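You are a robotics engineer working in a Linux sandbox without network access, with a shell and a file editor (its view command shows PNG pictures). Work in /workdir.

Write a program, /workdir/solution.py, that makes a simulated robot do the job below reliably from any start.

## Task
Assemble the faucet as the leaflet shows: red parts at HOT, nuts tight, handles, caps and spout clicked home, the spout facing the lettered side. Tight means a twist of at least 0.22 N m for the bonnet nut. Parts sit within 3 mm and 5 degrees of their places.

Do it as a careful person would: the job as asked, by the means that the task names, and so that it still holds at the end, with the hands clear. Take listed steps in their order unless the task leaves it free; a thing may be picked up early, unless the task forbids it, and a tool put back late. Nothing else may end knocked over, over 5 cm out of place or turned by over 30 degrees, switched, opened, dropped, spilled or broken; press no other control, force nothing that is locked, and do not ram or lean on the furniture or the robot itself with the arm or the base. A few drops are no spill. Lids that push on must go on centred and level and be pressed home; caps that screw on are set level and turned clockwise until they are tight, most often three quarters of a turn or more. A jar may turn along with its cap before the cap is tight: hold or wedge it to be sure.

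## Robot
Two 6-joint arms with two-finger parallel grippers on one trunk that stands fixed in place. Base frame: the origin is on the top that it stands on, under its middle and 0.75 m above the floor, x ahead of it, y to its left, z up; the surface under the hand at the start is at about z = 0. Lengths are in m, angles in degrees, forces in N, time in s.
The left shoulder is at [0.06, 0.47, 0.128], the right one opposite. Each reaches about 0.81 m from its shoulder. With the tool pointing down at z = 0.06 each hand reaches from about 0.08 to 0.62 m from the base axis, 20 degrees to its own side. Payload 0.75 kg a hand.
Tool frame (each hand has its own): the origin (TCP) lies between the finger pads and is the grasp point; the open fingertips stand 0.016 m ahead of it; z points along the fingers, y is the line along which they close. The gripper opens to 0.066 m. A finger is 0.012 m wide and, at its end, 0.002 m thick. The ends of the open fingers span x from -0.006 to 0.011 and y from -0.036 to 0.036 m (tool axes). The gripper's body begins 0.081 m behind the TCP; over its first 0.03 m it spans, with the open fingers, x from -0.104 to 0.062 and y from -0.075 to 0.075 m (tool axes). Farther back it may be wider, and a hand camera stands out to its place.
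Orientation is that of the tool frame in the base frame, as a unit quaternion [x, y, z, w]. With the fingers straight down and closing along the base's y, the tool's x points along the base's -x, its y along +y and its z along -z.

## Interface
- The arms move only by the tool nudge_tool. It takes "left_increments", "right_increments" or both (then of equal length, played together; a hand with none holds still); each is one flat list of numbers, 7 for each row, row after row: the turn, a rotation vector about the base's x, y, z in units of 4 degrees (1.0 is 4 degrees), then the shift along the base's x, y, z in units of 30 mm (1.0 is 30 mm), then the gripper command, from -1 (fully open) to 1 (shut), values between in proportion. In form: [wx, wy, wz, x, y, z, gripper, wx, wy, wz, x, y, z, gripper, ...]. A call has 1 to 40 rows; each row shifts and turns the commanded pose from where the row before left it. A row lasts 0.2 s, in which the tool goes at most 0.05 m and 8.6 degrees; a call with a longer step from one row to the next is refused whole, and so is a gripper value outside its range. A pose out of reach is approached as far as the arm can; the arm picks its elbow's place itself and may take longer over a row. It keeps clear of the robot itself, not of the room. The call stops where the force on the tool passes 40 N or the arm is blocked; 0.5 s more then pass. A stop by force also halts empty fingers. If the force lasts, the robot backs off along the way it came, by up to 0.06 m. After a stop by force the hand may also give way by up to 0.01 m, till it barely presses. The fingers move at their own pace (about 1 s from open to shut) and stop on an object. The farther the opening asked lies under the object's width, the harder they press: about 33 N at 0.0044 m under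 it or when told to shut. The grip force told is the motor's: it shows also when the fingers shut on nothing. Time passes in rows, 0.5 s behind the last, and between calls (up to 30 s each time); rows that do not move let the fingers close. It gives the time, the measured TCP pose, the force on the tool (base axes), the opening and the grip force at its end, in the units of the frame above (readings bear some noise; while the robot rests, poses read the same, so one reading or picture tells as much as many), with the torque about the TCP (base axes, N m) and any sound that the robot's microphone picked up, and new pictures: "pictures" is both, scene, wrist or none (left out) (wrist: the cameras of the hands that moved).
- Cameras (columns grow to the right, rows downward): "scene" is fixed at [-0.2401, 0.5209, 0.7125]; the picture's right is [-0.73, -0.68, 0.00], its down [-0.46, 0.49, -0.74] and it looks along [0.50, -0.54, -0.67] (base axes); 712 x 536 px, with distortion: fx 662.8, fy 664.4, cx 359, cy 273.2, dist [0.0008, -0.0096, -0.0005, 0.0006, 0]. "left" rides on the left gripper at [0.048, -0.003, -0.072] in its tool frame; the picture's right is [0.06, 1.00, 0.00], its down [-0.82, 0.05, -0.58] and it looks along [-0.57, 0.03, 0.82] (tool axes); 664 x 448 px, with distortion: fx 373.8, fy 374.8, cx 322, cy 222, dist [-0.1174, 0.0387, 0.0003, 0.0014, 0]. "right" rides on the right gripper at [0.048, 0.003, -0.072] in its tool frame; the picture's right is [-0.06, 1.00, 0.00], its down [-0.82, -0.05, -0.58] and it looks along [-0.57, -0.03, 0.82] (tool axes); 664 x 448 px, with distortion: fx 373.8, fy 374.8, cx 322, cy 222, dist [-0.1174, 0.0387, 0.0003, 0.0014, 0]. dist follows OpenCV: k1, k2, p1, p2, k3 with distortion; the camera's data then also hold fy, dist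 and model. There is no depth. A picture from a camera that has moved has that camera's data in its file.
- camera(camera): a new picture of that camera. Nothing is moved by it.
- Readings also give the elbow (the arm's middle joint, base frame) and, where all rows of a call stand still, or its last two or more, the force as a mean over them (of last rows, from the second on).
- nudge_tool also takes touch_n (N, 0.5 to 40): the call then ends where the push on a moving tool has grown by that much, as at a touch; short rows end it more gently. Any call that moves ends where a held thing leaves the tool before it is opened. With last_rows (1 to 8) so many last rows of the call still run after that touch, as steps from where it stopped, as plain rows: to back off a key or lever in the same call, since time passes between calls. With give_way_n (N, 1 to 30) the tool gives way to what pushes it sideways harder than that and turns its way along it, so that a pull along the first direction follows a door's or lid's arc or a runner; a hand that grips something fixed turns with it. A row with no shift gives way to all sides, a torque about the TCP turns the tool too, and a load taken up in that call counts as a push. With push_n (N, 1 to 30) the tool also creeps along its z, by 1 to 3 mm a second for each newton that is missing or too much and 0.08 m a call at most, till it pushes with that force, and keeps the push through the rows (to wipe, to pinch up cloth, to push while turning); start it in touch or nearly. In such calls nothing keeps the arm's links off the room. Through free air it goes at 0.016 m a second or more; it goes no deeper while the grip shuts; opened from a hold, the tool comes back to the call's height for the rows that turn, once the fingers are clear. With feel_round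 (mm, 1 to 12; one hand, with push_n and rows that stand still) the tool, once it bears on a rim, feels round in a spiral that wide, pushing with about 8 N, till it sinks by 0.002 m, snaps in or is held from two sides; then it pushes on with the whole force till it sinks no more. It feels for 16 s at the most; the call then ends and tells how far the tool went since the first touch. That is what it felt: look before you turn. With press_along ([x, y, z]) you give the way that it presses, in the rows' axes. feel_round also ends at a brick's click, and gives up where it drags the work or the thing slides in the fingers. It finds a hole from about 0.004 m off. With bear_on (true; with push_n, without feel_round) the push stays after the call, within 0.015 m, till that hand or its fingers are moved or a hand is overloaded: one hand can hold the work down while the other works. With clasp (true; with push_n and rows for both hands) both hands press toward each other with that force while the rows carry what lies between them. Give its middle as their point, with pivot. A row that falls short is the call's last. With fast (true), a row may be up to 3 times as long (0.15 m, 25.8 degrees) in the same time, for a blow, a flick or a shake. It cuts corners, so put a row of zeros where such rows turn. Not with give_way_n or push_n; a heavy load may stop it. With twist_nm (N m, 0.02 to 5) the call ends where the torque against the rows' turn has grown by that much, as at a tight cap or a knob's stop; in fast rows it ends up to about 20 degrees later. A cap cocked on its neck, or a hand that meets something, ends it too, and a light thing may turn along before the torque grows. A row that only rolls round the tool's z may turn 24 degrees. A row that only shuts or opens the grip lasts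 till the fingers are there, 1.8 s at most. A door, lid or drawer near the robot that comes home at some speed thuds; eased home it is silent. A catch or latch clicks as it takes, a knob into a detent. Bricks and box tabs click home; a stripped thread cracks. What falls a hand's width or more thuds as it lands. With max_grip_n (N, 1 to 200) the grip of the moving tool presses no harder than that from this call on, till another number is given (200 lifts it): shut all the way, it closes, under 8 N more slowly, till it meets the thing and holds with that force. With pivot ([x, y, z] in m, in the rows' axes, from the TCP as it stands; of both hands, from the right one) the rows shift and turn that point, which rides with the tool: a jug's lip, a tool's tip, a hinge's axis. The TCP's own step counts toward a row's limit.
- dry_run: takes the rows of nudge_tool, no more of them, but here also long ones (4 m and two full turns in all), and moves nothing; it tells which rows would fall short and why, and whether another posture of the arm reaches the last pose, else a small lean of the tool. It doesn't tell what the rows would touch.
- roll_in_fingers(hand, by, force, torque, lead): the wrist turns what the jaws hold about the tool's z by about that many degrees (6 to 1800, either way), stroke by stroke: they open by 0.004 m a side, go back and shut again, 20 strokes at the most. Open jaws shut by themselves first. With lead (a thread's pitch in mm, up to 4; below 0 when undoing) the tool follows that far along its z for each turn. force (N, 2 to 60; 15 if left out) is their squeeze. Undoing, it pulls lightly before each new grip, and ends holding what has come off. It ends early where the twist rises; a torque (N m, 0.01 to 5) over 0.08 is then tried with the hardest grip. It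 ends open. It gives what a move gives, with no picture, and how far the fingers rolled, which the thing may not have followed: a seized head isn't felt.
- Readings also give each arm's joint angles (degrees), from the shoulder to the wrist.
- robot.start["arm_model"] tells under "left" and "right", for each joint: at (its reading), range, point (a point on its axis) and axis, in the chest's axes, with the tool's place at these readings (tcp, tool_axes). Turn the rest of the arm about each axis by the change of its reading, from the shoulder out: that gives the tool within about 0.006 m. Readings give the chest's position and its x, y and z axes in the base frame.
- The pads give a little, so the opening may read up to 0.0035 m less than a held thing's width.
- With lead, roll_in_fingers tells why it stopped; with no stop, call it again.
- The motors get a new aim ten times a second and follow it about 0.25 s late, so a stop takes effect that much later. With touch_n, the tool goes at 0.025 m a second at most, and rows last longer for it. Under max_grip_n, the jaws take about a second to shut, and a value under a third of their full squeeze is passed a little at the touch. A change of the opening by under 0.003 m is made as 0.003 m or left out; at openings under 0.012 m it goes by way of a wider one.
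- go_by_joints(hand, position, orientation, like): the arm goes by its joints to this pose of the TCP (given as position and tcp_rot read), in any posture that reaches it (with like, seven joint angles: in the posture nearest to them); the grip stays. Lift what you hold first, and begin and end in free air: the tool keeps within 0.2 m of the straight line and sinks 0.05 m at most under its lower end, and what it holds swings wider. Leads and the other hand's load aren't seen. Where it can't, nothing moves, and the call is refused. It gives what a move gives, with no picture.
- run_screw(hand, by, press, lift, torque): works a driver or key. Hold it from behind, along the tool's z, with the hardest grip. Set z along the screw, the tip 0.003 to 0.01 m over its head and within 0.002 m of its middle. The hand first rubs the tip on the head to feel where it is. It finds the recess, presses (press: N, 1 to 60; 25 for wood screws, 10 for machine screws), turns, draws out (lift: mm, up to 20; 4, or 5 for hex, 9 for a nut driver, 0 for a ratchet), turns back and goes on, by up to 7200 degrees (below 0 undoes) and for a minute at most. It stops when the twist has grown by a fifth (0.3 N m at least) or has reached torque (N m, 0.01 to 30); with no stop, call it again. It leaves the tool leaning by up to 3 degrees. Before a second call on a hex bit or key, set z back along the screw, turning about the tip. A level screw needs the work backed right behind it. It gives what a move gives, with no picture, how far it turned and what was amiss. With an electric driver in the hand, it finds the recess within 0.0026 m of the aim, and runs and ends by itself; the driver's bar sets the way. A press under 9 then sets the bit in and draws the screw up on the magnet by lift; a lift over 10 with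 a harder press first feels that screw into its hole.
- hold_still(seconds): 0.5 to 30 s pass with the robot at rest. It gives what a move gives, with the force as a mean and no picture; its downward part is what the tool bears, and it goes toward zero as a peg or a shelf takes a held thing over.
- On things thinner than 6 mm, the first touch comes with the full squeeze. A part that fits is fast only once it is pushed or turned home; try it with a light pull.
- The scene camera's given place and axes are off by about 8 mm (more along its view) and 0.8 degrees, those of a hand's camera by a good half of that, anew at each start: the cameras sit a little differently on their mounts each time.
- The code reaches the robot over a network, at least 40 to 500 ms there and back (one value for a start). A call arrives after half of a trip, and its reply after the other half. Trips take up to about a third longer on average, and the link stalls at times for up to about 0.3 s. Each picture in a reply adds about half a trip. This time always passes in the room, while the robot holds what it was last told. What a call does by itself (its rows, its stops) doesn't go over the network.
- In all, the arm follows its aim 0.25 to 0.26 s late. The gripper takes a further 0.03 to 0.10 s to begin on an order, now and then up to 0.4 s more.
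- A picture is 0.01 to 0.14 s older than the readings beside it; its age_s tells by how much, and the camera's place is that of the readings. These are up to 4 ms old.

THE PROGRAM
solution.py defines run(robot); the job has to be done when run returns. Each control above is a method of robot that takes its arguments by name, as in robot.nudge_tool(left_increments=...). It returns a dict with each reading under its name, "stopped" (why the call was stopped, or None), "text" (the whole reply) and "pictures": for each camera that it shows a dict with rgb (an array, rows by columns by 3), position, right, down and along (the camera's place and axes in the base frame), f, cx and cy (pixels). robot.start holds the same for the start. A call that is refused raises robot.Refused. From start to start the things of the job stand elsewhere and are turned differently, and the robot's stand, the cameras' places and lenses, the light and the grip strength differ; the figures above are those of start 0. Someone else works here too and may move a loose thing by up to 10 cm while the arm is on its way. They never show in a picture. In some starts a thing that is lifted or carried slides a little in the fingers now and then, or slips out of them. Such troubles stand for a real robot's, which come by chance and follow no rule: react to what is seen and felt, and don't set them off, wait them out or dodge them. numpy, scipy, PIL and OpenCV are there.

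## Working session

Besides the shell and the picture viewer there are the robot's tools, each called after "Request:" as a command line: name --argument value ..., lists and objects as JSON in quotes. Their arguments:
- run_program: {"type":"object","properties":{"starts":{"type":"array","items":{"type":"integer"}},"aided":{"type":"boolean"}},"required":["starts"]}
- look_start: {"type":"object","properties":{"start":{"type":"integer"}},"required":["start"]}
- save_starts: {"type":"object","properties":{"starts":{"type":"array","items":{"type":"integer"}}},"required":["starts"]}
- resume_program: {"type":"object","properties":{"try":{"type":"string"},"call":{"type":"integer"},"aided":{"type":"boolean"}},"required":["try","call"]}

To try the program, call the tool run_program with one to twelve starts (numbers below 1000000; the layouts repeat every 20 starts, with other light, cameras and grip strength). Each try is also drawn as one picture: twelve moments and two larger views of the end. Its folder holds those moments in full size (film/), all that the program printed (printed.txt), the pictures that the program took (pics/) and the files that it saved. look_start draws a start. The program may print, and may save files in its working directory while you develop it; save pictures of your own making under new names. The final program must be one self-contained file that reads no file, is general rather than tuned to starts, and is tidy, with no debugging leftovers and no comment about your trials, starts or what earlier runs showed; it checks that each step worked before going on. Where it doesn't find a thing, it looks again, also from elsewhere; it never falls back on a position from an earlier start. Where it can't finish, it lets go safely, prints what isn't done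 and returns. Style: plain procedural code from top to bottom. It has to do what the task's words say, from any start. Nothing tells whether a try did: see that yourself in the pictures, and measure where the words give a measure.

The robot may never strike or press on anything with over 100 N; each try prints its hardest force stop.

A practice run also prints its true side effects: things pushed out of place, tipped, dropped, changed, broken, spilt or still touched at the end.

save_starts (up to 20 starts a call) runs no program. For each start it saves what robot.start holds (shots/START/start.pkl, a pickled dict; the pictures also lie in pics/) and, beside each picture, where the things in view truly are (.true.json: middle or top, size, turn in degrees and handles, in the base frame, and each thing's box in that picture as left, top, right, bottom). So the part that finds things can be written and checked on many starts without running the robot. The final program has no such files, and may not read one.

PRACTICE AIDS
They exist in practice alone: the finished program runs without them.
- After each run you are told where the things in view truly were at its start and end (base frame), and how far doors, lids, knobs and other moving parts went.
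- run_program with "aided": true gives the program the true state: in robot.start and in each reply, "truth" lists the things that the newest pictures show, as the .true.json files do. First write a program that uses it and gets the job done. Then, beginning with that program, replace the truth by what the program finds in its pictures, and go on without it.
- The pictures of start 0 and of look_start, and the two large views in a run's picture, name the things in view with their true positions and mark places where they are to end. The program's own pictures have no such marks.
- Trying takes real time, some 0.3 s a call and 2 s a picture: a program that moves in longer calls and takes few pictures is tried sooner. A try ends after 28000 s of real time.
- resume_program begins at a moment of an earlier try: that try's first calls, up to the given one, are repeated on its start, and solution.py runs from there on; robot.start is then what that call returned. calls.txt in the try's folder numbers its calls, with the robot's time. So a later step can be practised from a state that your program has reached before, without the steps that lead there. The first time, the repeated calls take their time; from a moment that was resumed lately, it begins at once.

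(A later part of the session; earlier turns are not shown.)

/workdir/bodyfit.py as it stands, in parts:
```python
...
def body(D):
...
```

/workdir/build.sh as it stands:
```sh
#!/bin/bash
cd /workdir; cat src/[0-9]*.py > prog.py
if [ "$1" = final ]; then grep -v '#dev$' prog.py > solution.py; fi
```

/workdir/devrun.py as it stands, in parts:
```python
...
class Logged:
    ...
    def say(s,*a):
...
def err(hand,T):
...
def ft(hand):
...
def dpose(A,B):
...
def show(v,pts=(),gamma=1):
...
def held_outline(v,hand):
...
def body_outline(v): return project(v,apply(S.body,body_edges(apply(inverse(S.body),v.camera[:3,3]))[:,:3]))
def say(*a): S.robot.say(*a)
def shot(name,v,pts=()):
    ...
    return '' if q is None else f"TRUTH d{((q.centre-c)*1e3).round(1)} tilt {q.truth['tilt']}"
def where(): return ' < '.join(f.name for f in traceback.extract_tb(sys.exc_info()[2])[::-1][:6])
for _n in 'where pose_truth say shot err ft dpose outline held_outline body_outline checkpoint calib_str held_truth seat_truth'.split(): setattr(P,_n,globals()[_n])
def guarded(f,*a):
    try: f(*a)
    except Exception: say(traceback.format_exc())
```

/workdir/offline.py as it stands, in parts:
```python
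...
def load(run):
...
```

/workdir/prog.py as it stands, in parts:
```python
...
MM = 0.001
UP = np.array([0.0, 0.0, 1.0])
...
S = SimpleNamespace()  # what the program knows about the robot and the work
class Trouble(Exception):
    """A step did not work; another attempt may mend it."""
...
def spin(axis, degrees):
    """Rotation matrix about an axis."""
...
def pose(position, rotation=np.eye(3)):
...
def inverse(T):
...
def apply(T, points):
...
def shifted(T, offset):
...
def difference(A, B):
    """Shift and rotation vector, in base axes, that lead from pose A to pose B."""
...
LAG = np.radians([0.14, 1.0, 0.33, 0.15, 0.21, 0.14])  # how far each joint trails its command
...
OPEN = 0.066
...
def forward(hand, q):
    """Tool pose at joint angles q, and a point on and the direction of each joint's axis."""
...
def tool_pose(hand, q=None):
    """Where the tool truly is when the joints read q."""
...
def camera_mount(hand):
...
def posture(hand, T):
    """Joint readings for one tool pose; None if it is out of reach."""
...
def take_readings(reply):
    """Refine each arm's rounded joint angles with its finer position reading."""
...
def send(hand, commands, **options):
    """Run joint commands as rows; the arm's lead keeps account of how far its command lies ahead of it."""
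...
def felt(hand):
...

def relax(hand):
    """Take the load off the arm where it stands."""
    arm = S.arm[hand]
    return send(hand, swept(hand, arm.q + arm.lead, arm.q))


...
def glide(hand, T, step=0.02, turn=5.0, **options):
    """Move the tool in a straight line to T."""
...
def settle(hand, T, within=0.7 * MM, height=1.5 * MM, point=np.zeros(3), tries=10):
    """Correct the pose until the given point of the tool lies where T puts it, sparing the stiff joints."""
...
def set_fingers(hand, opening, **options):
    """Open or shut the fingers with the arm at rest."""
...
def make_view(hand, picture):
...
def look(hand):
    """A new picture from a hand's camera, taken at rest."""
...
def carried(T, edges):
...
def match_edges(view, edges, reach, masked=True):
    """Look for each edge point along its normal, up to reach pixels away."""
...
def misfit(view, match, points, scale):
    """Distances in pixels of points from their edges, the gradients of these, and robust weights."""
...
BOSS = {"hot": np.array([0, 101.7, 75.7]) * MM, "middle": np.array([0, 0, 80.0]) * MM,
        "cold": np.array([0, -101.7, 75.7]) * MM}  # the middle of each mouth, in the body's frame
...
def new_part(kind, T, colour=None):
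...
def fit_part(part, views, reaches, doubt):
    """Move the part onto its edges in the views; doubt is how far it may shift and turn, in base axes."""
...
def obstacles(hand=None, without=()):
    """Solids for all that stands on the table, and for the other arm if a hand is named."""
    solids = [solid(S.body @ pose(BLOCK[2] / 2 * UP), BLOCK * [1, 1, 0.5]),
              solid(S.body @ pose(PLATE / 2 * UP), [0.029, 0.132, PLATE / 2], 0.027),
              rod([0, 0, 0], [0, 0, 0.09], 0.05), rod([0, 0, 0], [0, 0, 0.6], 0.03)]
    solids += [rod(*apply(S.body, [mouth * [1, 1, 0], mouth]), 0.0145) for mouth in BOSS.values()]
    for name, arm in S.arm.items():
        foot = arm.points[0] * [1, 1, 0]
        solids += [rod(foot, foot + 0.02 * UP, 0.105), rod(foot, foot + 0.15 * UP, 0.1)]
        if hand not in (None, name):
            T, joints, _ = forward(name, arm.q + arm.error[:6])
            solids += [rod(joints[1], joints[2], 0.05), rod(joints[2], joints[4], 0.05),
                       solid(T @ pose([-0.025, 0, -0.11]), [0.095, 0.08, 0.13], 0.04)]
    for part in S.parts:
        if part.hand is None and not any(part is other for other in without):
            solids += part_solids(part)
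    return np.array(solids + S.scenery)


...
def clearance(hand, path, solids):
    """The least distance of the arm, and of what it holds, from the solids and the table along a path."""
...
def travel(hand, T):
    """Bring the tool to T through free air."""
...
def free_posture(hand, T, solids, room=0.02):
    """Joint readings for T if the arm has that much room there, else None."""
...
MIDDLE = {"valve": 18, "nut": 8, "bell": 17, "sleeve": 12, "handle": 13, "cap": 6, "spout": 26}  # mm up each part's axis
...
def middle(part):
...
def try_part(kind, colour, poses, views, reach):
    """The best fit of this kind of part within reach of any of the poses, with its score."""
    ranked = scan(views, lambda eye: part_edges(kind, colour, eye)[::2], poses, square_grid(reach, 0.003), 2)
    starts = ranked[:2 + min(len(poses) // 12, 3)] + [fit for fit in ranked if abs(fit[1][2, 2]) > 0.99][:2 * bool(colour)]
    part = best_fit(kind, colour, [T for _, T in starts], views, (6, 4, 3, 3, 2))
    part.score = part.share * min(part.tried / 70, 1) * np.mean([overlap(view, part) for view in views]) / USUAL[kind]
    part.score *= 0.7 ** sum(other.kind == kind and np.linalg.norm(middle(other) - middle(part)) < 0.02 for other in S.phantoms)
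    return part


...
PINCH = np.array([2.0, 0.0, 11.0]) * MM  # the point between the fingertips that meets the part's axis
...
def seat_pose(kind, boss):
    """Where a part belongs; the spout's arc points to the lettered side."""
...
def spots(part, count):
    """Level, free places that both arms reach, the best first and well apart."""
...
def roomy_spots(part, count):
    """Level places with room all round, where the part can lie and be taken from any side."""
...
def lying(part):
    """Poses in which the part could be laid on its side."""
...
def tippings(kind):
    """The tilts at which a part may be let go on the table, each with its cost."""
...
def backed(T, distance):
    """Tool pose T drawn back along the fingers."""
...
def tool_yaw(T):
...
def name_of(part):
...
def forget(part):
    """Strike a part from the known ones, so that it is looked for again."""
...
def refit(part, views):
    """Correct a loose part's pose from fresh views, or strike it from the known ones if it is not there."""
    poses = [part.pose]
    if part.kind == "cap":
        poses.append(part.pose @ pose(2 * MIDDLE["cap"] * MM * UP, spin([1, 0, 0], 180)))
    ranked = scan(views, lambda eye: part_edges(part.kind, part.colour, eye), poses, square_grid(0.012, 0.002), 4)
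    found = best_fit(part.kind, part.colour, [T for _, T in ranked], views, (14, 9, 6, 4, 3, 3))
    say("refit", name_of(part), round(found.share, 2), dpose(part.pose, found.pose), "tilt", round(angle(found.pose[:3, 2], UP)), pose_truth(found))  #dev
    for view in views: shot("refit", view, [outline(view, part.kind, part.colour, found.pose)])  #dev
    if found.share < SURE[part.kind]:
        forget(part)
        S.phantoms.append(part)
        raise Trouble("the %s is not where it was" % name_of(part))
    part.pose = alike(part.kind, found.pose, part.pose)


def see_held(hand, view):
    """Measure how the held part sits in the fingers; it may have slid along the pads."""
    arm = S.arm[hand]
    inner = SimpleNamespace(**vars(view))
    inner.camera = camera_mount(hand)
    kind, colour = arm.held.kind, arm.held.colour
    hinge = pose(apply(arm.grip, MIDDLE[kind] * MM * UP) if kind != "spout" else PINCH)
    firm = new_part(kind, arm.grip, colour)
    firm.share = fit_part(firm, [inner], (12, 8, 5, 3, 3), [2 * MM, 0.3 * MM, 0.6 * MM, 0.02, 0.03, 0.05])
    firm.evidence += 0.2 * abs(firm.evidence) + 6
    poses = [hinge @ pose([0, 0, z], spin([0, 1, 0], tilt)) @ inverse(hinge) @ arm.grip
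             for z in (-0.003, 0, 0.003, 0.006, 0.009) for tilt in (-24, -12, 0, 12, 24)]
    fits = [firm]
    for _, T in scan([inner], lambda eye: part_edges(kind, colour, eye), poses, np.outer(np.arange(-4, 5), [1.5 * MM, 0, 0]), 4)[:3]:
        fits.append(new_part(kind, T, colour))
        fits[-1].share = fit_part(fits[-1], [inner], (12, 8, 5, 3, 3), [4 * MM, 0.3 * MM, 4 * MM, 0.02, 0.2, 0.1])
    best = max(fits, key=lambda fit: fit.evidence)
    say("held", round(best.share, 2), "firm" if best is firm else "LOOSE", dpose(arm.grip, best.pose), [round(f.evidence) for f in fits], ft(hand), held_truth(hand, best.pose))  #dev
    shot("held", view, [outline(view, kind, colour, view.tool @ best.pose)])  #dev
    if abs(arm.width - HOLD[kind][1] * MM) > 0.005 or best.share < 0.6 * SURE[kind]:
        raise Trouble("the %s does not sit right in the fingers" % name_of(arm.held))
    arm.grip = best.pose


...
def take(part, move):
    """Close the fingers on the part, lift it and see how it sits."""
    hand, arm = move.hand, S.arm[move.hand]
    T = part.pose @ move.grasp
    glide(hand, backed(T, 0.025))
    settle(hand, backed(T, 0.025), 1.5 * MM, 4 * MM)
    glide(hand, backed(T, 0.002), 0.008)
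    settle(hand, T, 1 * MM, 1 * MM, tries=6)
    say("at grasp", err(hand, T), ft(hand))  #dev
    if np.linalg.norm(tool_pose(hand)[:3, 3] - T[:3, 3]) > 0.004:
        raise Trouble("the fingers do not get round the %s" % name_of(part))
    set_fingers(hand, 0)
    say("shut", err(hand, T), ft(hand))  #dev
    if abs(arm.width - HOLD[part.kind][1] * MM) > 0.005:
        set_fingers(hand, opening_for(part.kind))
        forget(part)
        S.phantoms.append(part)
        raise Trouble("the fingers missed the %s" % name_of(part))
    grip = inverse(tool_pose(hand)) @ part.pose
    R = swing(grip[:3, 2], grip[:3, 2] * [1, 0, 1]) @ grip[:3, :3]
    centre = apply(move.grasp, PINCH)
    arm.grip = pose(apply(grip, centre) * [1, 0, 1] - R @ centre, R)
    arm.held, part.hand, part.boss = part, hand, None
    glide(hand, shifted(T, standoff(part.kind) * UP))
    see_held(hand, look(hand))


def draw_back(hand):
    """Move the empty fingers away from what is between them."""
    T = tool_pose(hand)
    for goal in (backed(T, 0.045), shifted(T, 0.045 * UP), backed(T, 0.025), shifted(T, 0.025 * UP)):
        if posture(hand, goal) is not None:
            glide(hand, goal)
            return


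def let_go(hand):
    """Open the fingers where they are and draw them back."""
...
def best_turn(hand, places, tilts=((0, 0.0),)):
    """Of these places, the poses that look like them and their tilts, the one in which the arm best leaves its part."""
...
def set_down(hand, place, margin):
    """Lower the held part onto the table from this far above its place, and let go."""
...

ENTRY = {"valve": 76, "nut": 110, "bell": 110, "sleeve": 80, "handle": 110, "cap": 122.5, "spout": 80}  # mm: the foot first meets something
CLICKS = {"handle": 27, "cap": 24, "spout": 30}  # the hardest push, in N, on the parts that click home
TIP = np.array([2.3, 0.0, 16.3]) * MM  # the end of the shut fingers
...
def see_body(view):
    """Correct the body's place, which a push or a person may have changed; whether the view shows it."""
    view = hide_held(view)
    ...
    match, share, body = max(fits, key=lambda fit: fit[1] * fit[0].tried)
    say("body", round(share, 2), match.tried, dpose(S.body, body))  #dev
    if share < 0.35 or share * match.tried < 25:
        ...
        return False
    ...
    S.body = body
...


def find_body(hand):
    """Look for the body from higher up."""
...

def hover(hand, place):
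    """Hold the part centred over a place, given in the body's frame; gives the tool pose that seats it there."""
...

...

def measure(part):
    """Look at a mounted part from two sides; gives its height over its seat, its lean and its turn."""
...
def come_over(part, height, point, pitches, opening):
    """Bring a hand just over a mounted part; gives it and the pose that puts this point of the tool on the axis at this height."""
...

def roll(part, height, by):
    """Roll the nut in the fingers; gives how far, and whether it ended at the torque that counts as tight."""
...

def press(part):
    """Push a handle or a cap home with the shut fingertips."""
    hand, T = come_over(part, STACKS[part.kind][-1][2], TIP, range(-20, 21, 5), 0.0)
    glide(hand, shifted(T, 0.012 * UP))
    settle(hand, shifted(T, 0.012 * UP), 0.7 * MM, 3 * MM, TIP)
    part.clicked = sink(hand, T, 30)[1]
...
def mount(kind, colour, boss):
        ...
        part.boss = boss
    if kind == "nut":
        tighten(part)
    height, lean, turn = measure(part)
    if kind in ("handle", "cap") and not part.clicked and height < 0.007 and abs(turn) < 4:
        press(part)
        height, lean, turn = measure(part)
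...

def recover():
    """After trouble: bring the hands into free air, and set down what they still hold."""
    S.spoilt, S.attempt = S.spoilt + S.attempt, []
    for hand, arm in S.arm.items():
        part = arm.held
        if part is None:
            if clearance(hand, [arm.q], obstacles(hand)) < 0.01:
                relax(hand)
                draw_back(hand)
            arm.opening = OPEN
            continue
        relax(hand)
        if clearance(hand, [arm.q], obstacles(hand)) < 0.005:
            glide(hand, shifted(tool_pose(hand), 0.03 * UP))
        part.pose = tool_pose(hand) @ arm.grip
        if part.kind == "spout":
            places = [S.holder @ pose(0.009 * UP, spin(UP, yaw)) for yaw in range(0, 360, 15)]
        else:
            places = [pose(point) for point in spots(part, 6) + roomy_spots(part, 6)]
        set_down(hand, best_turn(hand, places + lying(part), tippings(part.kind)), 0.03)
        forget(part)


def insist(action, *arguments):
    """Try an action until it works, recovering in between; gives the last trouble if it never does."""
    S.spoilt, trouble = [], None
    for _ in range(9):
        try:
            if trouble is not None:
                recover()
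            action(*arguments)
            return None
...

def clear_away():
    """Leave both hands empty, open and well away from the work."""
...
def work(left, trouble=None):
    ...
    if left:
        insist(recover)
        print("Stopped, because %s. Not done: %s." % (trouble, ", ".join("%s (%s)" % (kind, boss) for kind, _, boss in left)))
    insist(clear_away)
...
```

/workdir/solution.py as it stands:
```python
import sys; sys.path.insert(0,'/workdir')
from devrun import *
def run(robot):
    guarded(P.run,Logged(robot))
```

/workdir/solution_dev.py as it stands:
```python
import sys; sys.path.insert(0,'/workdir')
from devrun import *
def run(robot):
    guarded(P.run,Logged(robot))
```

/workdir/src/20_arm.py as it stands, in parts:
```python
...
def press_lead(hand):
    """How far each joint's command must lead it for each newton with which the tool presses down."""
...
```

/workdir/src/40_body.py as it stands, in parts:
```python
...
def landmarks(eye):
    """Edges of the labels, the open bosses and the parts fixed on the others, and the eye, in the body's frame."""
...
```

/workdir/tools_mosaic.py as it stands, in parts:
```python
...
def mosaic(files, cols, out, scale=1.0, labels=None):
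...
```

```bash
cd /workdir; python3 - <<'EOF'
def sub(f,a,b):
    s=open(f).read(); assert s.count(a)==1,(f,a,s.count(a)); open(f,'w').write(s.replace(a,b))
def between(f,a,b,new):
    s=open(f).read(); i=s.index(a); j=s.index(b,i) if b else len(s); open(f,'w').write(s[:i]+new+s[j:])
f='src/75_mount.py'
between(f,'ENTRY = {','CLICKS =','''WAY_IN = {"valve": (20, 20, 13), "nut": (40, 6.6, 3), "bell": (53.5, 3.5, 2), "sleeve": (23.5, 23.5, 17), "handle": (14, 14, 8),
          "cap": (3.5, 3.5, 2.8), "spout": (20, 20, 12)}  # mm over its place: clear of all, at the narrow entry, surely inside
PECKS = ([(0, 0), (1.5, 0), (-1.5, 0), (0, 1.5), (0, -1.5)], [(0, 0), (3, 0), (-3, 0), (0, 0), (1.5, 1.5), (-1.5, -1.5)],
         [(1.5, -1.5), (-1.5, 1.5), (0, 3), (0, -3), (0, 0)])  # mm ahead and aside at which the entry is felt for
''')
between(f,'    say("body", round(share','    for part in S.parts:','''    marks = match_edges(view, carried(body, landmarks(apply(inverse(body), view.camera[:3, 3]))), 3)
    met = (np.abs(misfit(view, marks, marks.points, 1.0)[0]) < 1.5).sum()
    say("body", round(share, 2), match.tried, "marks", met, marks.tried, dpose(S.body, body))  #dev
    if share < 0.35 or met < max(15, 0.45 * marks.tried):
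        shot("nobody", view, [body_outline(view)])  #dev
        return False
''')
between(f,'def hover(hand, place):','def measure(part):','''def peephole(hand, T, target):
    """T moved level, if there is room, so that the camera sees the target past the held part."""
    ray, way = T[:3, :3] @ spin([0, -1, 0], 8.5)[:, 2], target - (T @ camera_mount(hand))[:3, 3]
    aside = shifted(T, way - ray * way[2] / ray[2])
    near = np.linalg.norm(aside[:3, 3] - T[:3, 3]) < 0.07
    return aside if near and free_posture(hand, aside, obstacles(hand), 0.003) is not None else T


def hover(hand, place):
    """Hold the part centred over a place, given in the body's frame; gives the tool pose that seats it there."""
    arm = S.arm[hand]
    clear = WAY_IN[arm.held.kind][0] * MM * UP
    for _ in range(4):
        aimed = best_turn(hand, [S.body @ place]) @ inverse(arm.grip)
        place = inverse(S.body) @ aimed @ arm.grip
        travel(hand, peephole(hand, shifted(aimed, clear + 0.018 * UP), (S.body @ place)[:3, 3] + clear))
        view = look(hand)
        see_held(hand, view)
        if not see_body(view):
            find_body(hand)
            travel(hand, shifted(S.body @ place @ inverse(arm.grip), clear + 0.018 * UP))
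        shot("hover", view, [body_outline(view), held_outline(view, hand)])  #dev
        T = S.body @ place @ inverse(arm.grip)
        if np.linalg.norm(difference(aimed, T) / [0.008, 0.008, 0.008, 0.1, 0.1, 0.1]) < 1:
            glide(hand, shifted(T, clear + 0.011 * UP), 0.01)
            settle(hand, shifted(T, clear + 0.008 * UP), 1 * MM, 3 * MM, arm.grip[:3, 3])
            return T
    raise Trouble("the %s cannot be brought over its place" % name_of(arm.held))


def run_up(hand, T, point, entry):
    """The pose from which the shoulder alone swings this point of the tool through its entry, and the tool square at T."""
    arm = S.arm[hand]
    _, joints, axes = forward(hand, arm.q + arm.error[:6])
    lever = np.cross(axes[1], apply(T, point) - joints[1])[2]
    at, over = (pose(joints[1], spin(axes[1], np.degrees(rise / lever))) @ pose(-joints[1]) @ T for rise in (entry, entry + 0.005))
    return shifted(over, (apply(T, point) - apply(at, point)) * [1, 1, 0])


def sink(hand, T, point, inside, hardest):
    """Lower this point of the tool to where T puts it by strides of the shoulder, pressing only below the height `inside`.

    Gives the height left, infinite if the point slid off sideways, and whether it clicked."""
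    arm, lead = S.arm[hand], press_lead(hand)
    rest, push, touched = arm.q.copy(), 0.0, None
    miss = apply(tool_pose(hand), point) - apply(T, point)
    for stride in range(1, 40):
        command = rest + push * lead
        command[1] = rest[1] + LAG[1] + 3 * stride * lead[1]
        reply = send(hand, [command])
        before, miss = miss, apply(tool_pose(hand), point) - apply(T, point)
        held_up = felt(hand) > 4 and before[2] - miss[2] < 0.0012
        say("   sink", round(push), (miss * 1e3).round(1), err(hand, T)[3:], ft(hand))  #dev
        if reply.get("heard") == "snap":
            return miss[2], True
        if miss[2] < inside and felt(hand) > 4:
            push, touched = felt(hand) + 3 * held_up, miss if touched is None else touched
        if touched is not None and np.hypot(*(miss - touched)[:2]) > 0.0035:
            return np.inf, False
        if reply["stopped"] or miss[2] < -0.004 or (held_up and felt(hand) > (hardest if miss[2] < inside else 4.5)):
            break
    return miss[2], False


def seat(hand, place, hardest):
    """Feel the held part onto a place on the body, press it with up to this force and let go."""
    arm = S.arm[hand]
    part, place, highest = arm.held, inverse(S.body) @ place, 0.0
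    clear, entry, inside = np.array(WAY_IN[part.kind]) * MM
    for pecks in PECKS:
        T, foot = hover(hand, place), arm.grip[:3, 3]
        if clear > entry and glide(hand, run_up(hand, T, foot, entry), 0.004, contact=True, touch_n=5)["stopped"]:
            pecks = []
        for peck in pecks:
            aim = shifted(T, spin(UP, tool_yaw(T)) @ [*peck, 0] * MM)
            settle(hand, run_up(hand, aim, foot, entry), 0.5 * MM, 1.5 * MM, foot)
            low = np.clip(highest - entry + inside - 0.001, inside, inside + 0.002)
            height, part.clicked = sink(hand, aim, foot, low, hardest)
            if part.clicked or height < low:
                let_go(hand)
                return
            say("STUCK", peck, round(height * 1e3, 1))  #dev
            relax(hand)
            if height == np.inf:
                break
            highest = max(highest, height)
            glide(hand, shifted(tool_pose(hand), 0.004 * UP))
        glide(hand, shifted(T, (clear + 0.012) * UP), 0.008)
    raise Trouble("the %s does not go onto its place" % name_of(part))


''')
between(f,'def roll(part, height, by):','def press(part):','''def roll(part, height, sense):
    """Roll the nut up to a turn and a half; gives how far, and whether it ended at the torque that counts as tight."""
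    hand, T = come_over(part, height + 11, PINCH * [0, 0, 1], [0], 0.056)
    rolled = 0.0
    for _ in range(3):
        glide(hand, backed(T, 0.002), 0.008)
        settle(hand, T, 0.7 * MM, 1.5 * MM)
        reply = S.robot.roll_in_fingers(hand=hand, by=180 * sense, force=20, torque=0.3 if sense > 0 else 0.5, lead=1.5 * sense)
        take_readings(reply)
        say("rolled", reply["fingers rolled"], reply["strokes"], err(hand, T), ft(hand))  #dev
        rolled += abs(reply["fingers rolled"])
        set_fingers(hand, 0.056)
        if reply["stopped"]:
            break
    glide(hand, backed(T, 0.03))
    return rolled, "rose to the torque" in (reply["stopped"] or "")


def tighten(part):
    """Roll the nut down until the twist has twice in a row risen to the torque asked for."""
    rolled, stops = 0.0, 0
    for _ in range(9):
        turned_by, tight = roll(part, max(4.0 - rolled / 240, 0), 1)
        rolled, stops = rolled + turned_by, (stops + 1 if turned_by < 45 else 1) * tight
        if stops == 2:
            return
    raise Trouble("the nut does not come tight")


''')
between(f,'    glide(hand, shifted(T, 0.012 * UP))\n    settle(hand, shifted(T, 0.012 * UP), 0.7 * MM, 3 * MM, TIP)','    relax(hand)\n    glide(hand, shifted(T, 0.04','''    glide(hand, shifted(T, 0.014 * UP))
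    settle(hand, run_up(hand, T, TIP, 0.005), 0.7 * MM, 2 * MM, TIP)
    part.clicked = sink(hand, T, TIP, 0.008, 30)[1]
''')

f='src/70_grasp.py'
between(f,'    hinge = pose(apply(arm.grip, MIDDLE','    fits = [firm]','''    hinge = pose(apply(arm.first_grip, MIDDLE[kind] * MM * UP) if kind != "spout" else PINCH)
    firm = new_part(kind, arm.first_grip, colour)
    firm.share = fit_part(firm, [inner], (12, 8, 5, 3, 3), [2 * MM, 0.3 * MM, 0.7 * MM, 0.02, 0.03, 0.05])
    firm.evidence += 0.2 * abs(firm.evidence) + 6
    poses = [hinge @ pose([0, 0, z], spin([0, 1, 0], tilt)) @ inverse(hinge) @ arm.first_grip
             for z in (-0.003, 0, 0.003, 0.006, 0.009) for tilt in (-36, -24, -12, 0, 12, 24, 36)]
''')
sub(f,'''    arm.grip = best.pose
''','''    arm.grip, arm.first_grip = best.pose, arm.first_grip if best is firm else best.pose
''')
sub(f,'''    arm.grip = pose(apply(grip, centre) * [1, 0, 1] - R @ centre, R)
    arm.held, part.hand, part.boss = part, hand, None
''','''    arm.grip = arm.first_grip = pose(apply(grip, centre) * [1, 0, 1] - R @ centre, R)
    arm.held, part.hand, part.boss = part, hand, None
''')
sub(f,'''    if part.kind == "cap":
        poses.append(part.pose @ pose(2 * MIDDLE["cap"] * MM * UP, spin([1, 0, 0], 180)))
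''','''    if part.kind == "cap":
        poses.append(part.pose @ pose(2 * MIDDLE["cap"] * MM * UP, spin([1, 0, 0], 180)))
    if part.kind == "spout" or abs(part.pose[2, 2]) < 0.7:
        poses += [pose(middle(part), spin(UP, yaw)) @ pose(-middle(part)) @ part.pose for yaw in (-12, -8, -4, 4, 8, 12)]
''')
sub(f,'[T for _, T in ranked], views, (14, 9, 6, 4, 3, 3))','[T for _, T in ranked[:3]], views, (14, 9, 6, 4, 3, 3))')
sub(f,'dpose(arm.grip, best.pose)','dpose(arm.first_grip, best.pose)')

f='src/90_main.py'
sub(f,'''        if kind == "nut":
            roll(part, height / MM, -(5.5 - height / MM) * 240)
        part.boss = None
        raise Trouble("the %s does not sit right" % name_of(part))
''','''        for _ in range(2 * (kind == "nut")):
            roll(part, max(height / MM, 3), -1)
        part.boss = None
        raise Trouble("the %s does not sit right" % name_of(part))
    part.done = True
''')
between(f,'def recover():','def insist(','''def recover():
    """After trouble: bring the hands into free air, and set down what they still hold."""
    S.spoilt, S.attempt = S.spoilt + S.attempt, []
    for hand, arm in S.arm.items():
        part = arm.held
        if clearance(hand, arm.q, obstacles(hand)) < 0.01:
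            relax(hand)
            draw_back(hand)
        if part is None:
            arm.opening = OPEN
            continue
        part.pose = tool_pose(hand) @ arm.grip
        if part.kind == "spout":
            stands = (seat_pose("spout", "middle"), shifted(S.holder, 0.009 * UP))
            seat(hand, best_turn(hand, [T @ pose([0, 0, 0], spin(UP, yaw)) for T in stands for yaw in range(0, 360, 15)]), 6)
        else:
            places = [pose(point) for point in spots(part, 6) + roomy_spots(part, 6)]
            set_down(hand, best_turn(hand, places + lying(part), tippings(part.kind)), 0.03)
            forget(part)


def release():
    """Lower what a hand still holds until it touches, and let go."""
    for hand, arm in S.arm.items():
        while arm.held is not None:
            T = tool_pose(hand)
            if glide(hand, shifted(T, -0.03 * UP), 0.004, contact=True, touch_n=4)["stopped"] or T[2, 3] < 0.03:
                let_go(hand)


''')
sub(f,'''        insist(recover)
        print(''','''        if insist(recover) is not None:
            attempt(release)
        print(''')
between(f,'def insist(','def clear_away(','''def attempt(action, *arguments):
    """Try an action; gives the trouble that it ran into, if any."""
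    try:
        action(*arguments)
    except (Trouble, S.robot.Refused) as trouble:
        say("TROUBLE", trouble, where())  #dev
        return trouble
    return None


def insist(action, *arguments):
    """Try an action until it works, recovering in between; gives the last trouble if it never does."""
    S.spoilt = []
    trouble = attempt(action, *arguments)
    for _ in range(10):
        if trouble is not None:
            trouble = attempt(recover) or attempt(action, *arguments)
    return trouble


''')
f='src/70_grasp.py'
sub(f,'''    """Move the empty fingers away from what is between them."""
    T = tool_pose(hand)
    for goal in (backed(T, 0.045), shifted(T, 0.045 * UP), backed(T, 0.025), shifted(T, 0.025 * UP)):
        if posture(hand, goal) is not None:
''','''    """Draw the hand a little way off: an empty one along its fingers, a laden one upward."""
    T = tool_pose(hand)
    goals = [backed(T, 0.045), shifted(T, 0.045 * UP), backed(T, 0.025), shifted(T, 0.025 * UP)]
    for goal in goals if S.arm[hand].held is None else goals[1::2]:
        if posture(hand, goal) is not None:
''')
f='src/60_find.py'
sub(f,'part.score *= 0.7 ** sum(','part.score *= 0.55 ** sum(')
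f='devrun.py'
sub(f,"def where(): return","def where():\n    tb=sys.exc_info()[2]; loc=[]\n    for fr,_ in traceback.walk_tb(tb): loc.append((fr.f_code.co_name,{k:v for k,v in fr.f_locals.items() if isinstance(v,(str,float,int,np.ndarray)) or k in('part','move')}))\n    d={k:v for k,v in vars(S).items() if k not in('robot','reply')}; d['calibration']=[]\n    pickle.dump(dict(state=d,n=S.robot.n,t=S.robot.last['t'],truth=S.robot.truth,frames=loc),open(f'ck_tr{S.robot.n}.pkl','wb'))\n    return")
EOF
./build.sh; python3 -c "import prog"; sed -n 20,75p src/90_main.py >/dev/null; grep -n "ENTRY" prog.py
```

```text
(no output)
```

```bash
cd /workdir; cat > tmp/t.py <<'EOF'
import sys; sys.path.insert(0,'/workdir')
from devrun import *
from tools_mosaic import mosaic
import time
class R: 
    n=0
    def say(s,*a): print(*a)
ims=[]
for run,ck,ns,kind,col in (('025_start0','step7',(781,821,838,865),'handle',None),('025_start5','step5',(640,),'bell',None),('025_start1','step9',(None,),'cap','red')):
    for n in ns:
        c=pickle.load(open(f'runs/{run}/ck_{ck}.pkl','rb')); vars(S).update(c['state']); S.robot=R()
        for p in S.parts: p.done=p.boss is not None
        if n is None:
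            import glob; n=int(sorted(glob.glob(f'runs/{run}/shots/09[5-7]*hover.jpg'))[-1].split('/')[-1][:4])
        d=pickle.load(open(f'runs/{run}/rec/{n:04d}.pkl','rb')); take_readings(d); h=list(d['pictures'])[0]
        S.body=d['body']; v=make_view(h,d['pictures'][h])
        a=S.arm[h]; a.held=new_part(kind,np.eye(4),col); boss='hot' if h=='left' or kind=='cap' else 'cold'
        z={'handle':122,'bell':122,'cap':134.5}[kind]
        a.grip=inverse(v.tool)@S.body@pose(BOSS[boss]*[1,1,0]+z*MM*UP)
        P.shot=lambda *a:None
        b0=S.body.copy(); t=time.time(); ok=see_body(v); print(run,n,ok,round(time.time()-t,2),'boss shift',((apply(S.body,BOSS[boss])-apply(b0,BOSS[boss]))*1e3).round(1))
        ims.append(show(v,[body_outline(v)],.8))
mosaic(ims,3,'tmp/a.png',0.85)
EOF
python3 - < tmp/t.py
```

```text
body 0.84 101 marks 81 87 [ 0.48 -0.47 -0.02  0.01  0.    0.4 ]
025_start0 781 True 0.09 boss shift [-0.2 -0.5  0. ]
body 0.81 98 marks 67 74 [ 0.06  0.52  0.01  0.02  0.   -0.04]
025_start0 821 True 0.08 boss shift [0.1 0.5 0. ]
body 0.92 96 marks 70 71 [-0.01 -1.06  0.03  0.01  0.01 -0.05]
025_start0 838 True 0.08 boss shift [ 0.1 -1.1  0.1]
body 0.83 106 marks 84 94 [-0.07  0.29 -0.02  0.01  0.    0.06]
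025_start0 865 True 0.08 boss shift [-0.2  0.3  0. ]
body 0.5 52 marks 0 19 [-0.15 -0.82 -0.02 -0.01  0.    0.07]
025_start5 640 False 0.04 boss shift [0. 0. 0.]
body 0.54 195 marks 66 118 [ 0.09 -0.71 -0.   -0.01 -0.05  0.06]
025_start1 972 True 0.08 boss shift [-0.1 -0.7 -0. ]
```

View /workdir/tmp/a.png

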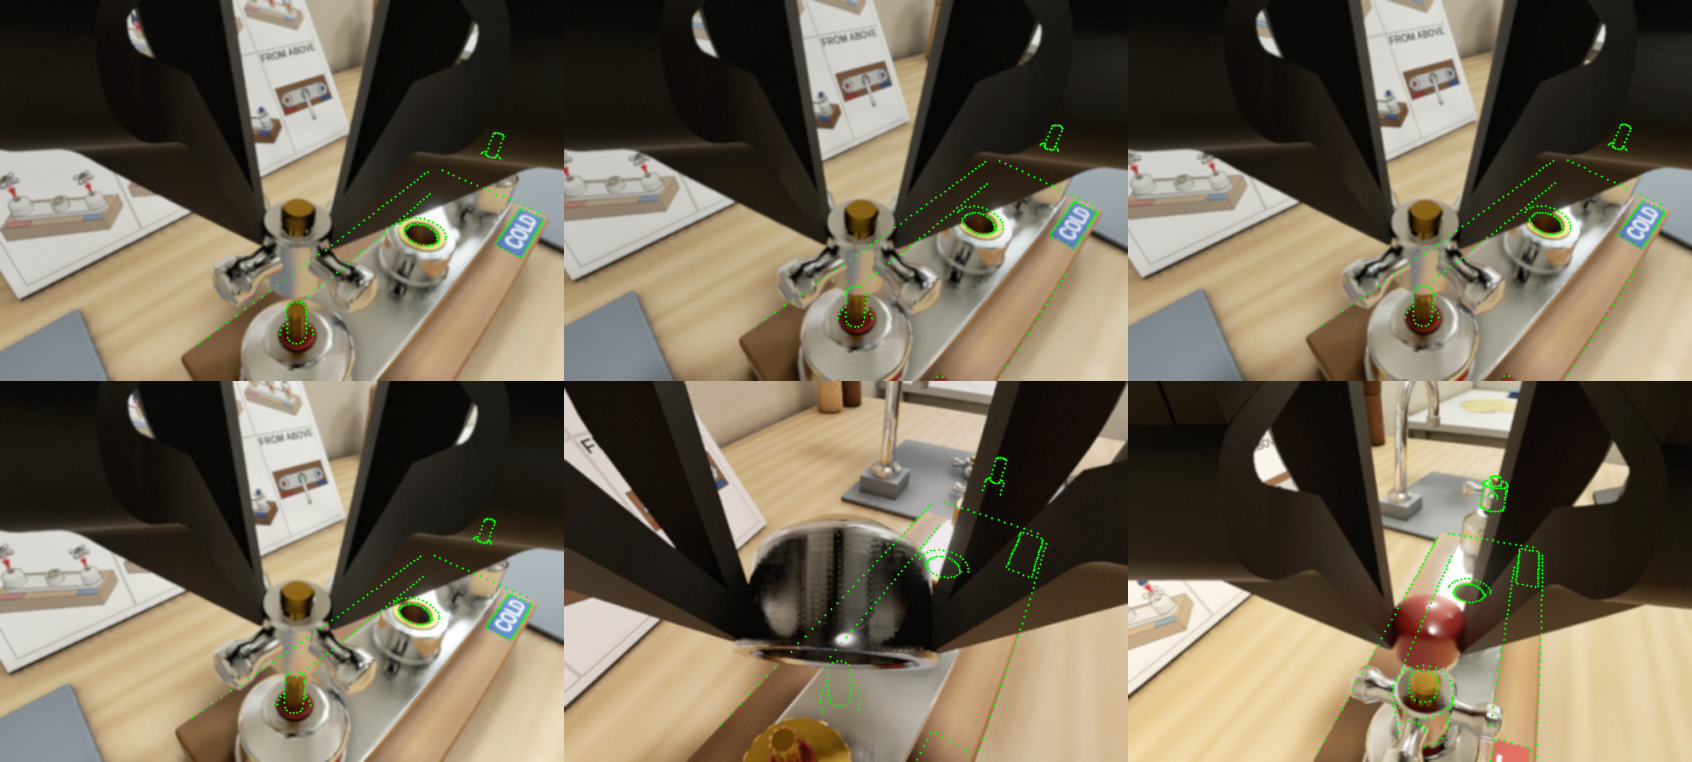

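```bash
cd /workdir
./build.sh; cp solution_dev.py solution.py
```

```text
(no output)
```

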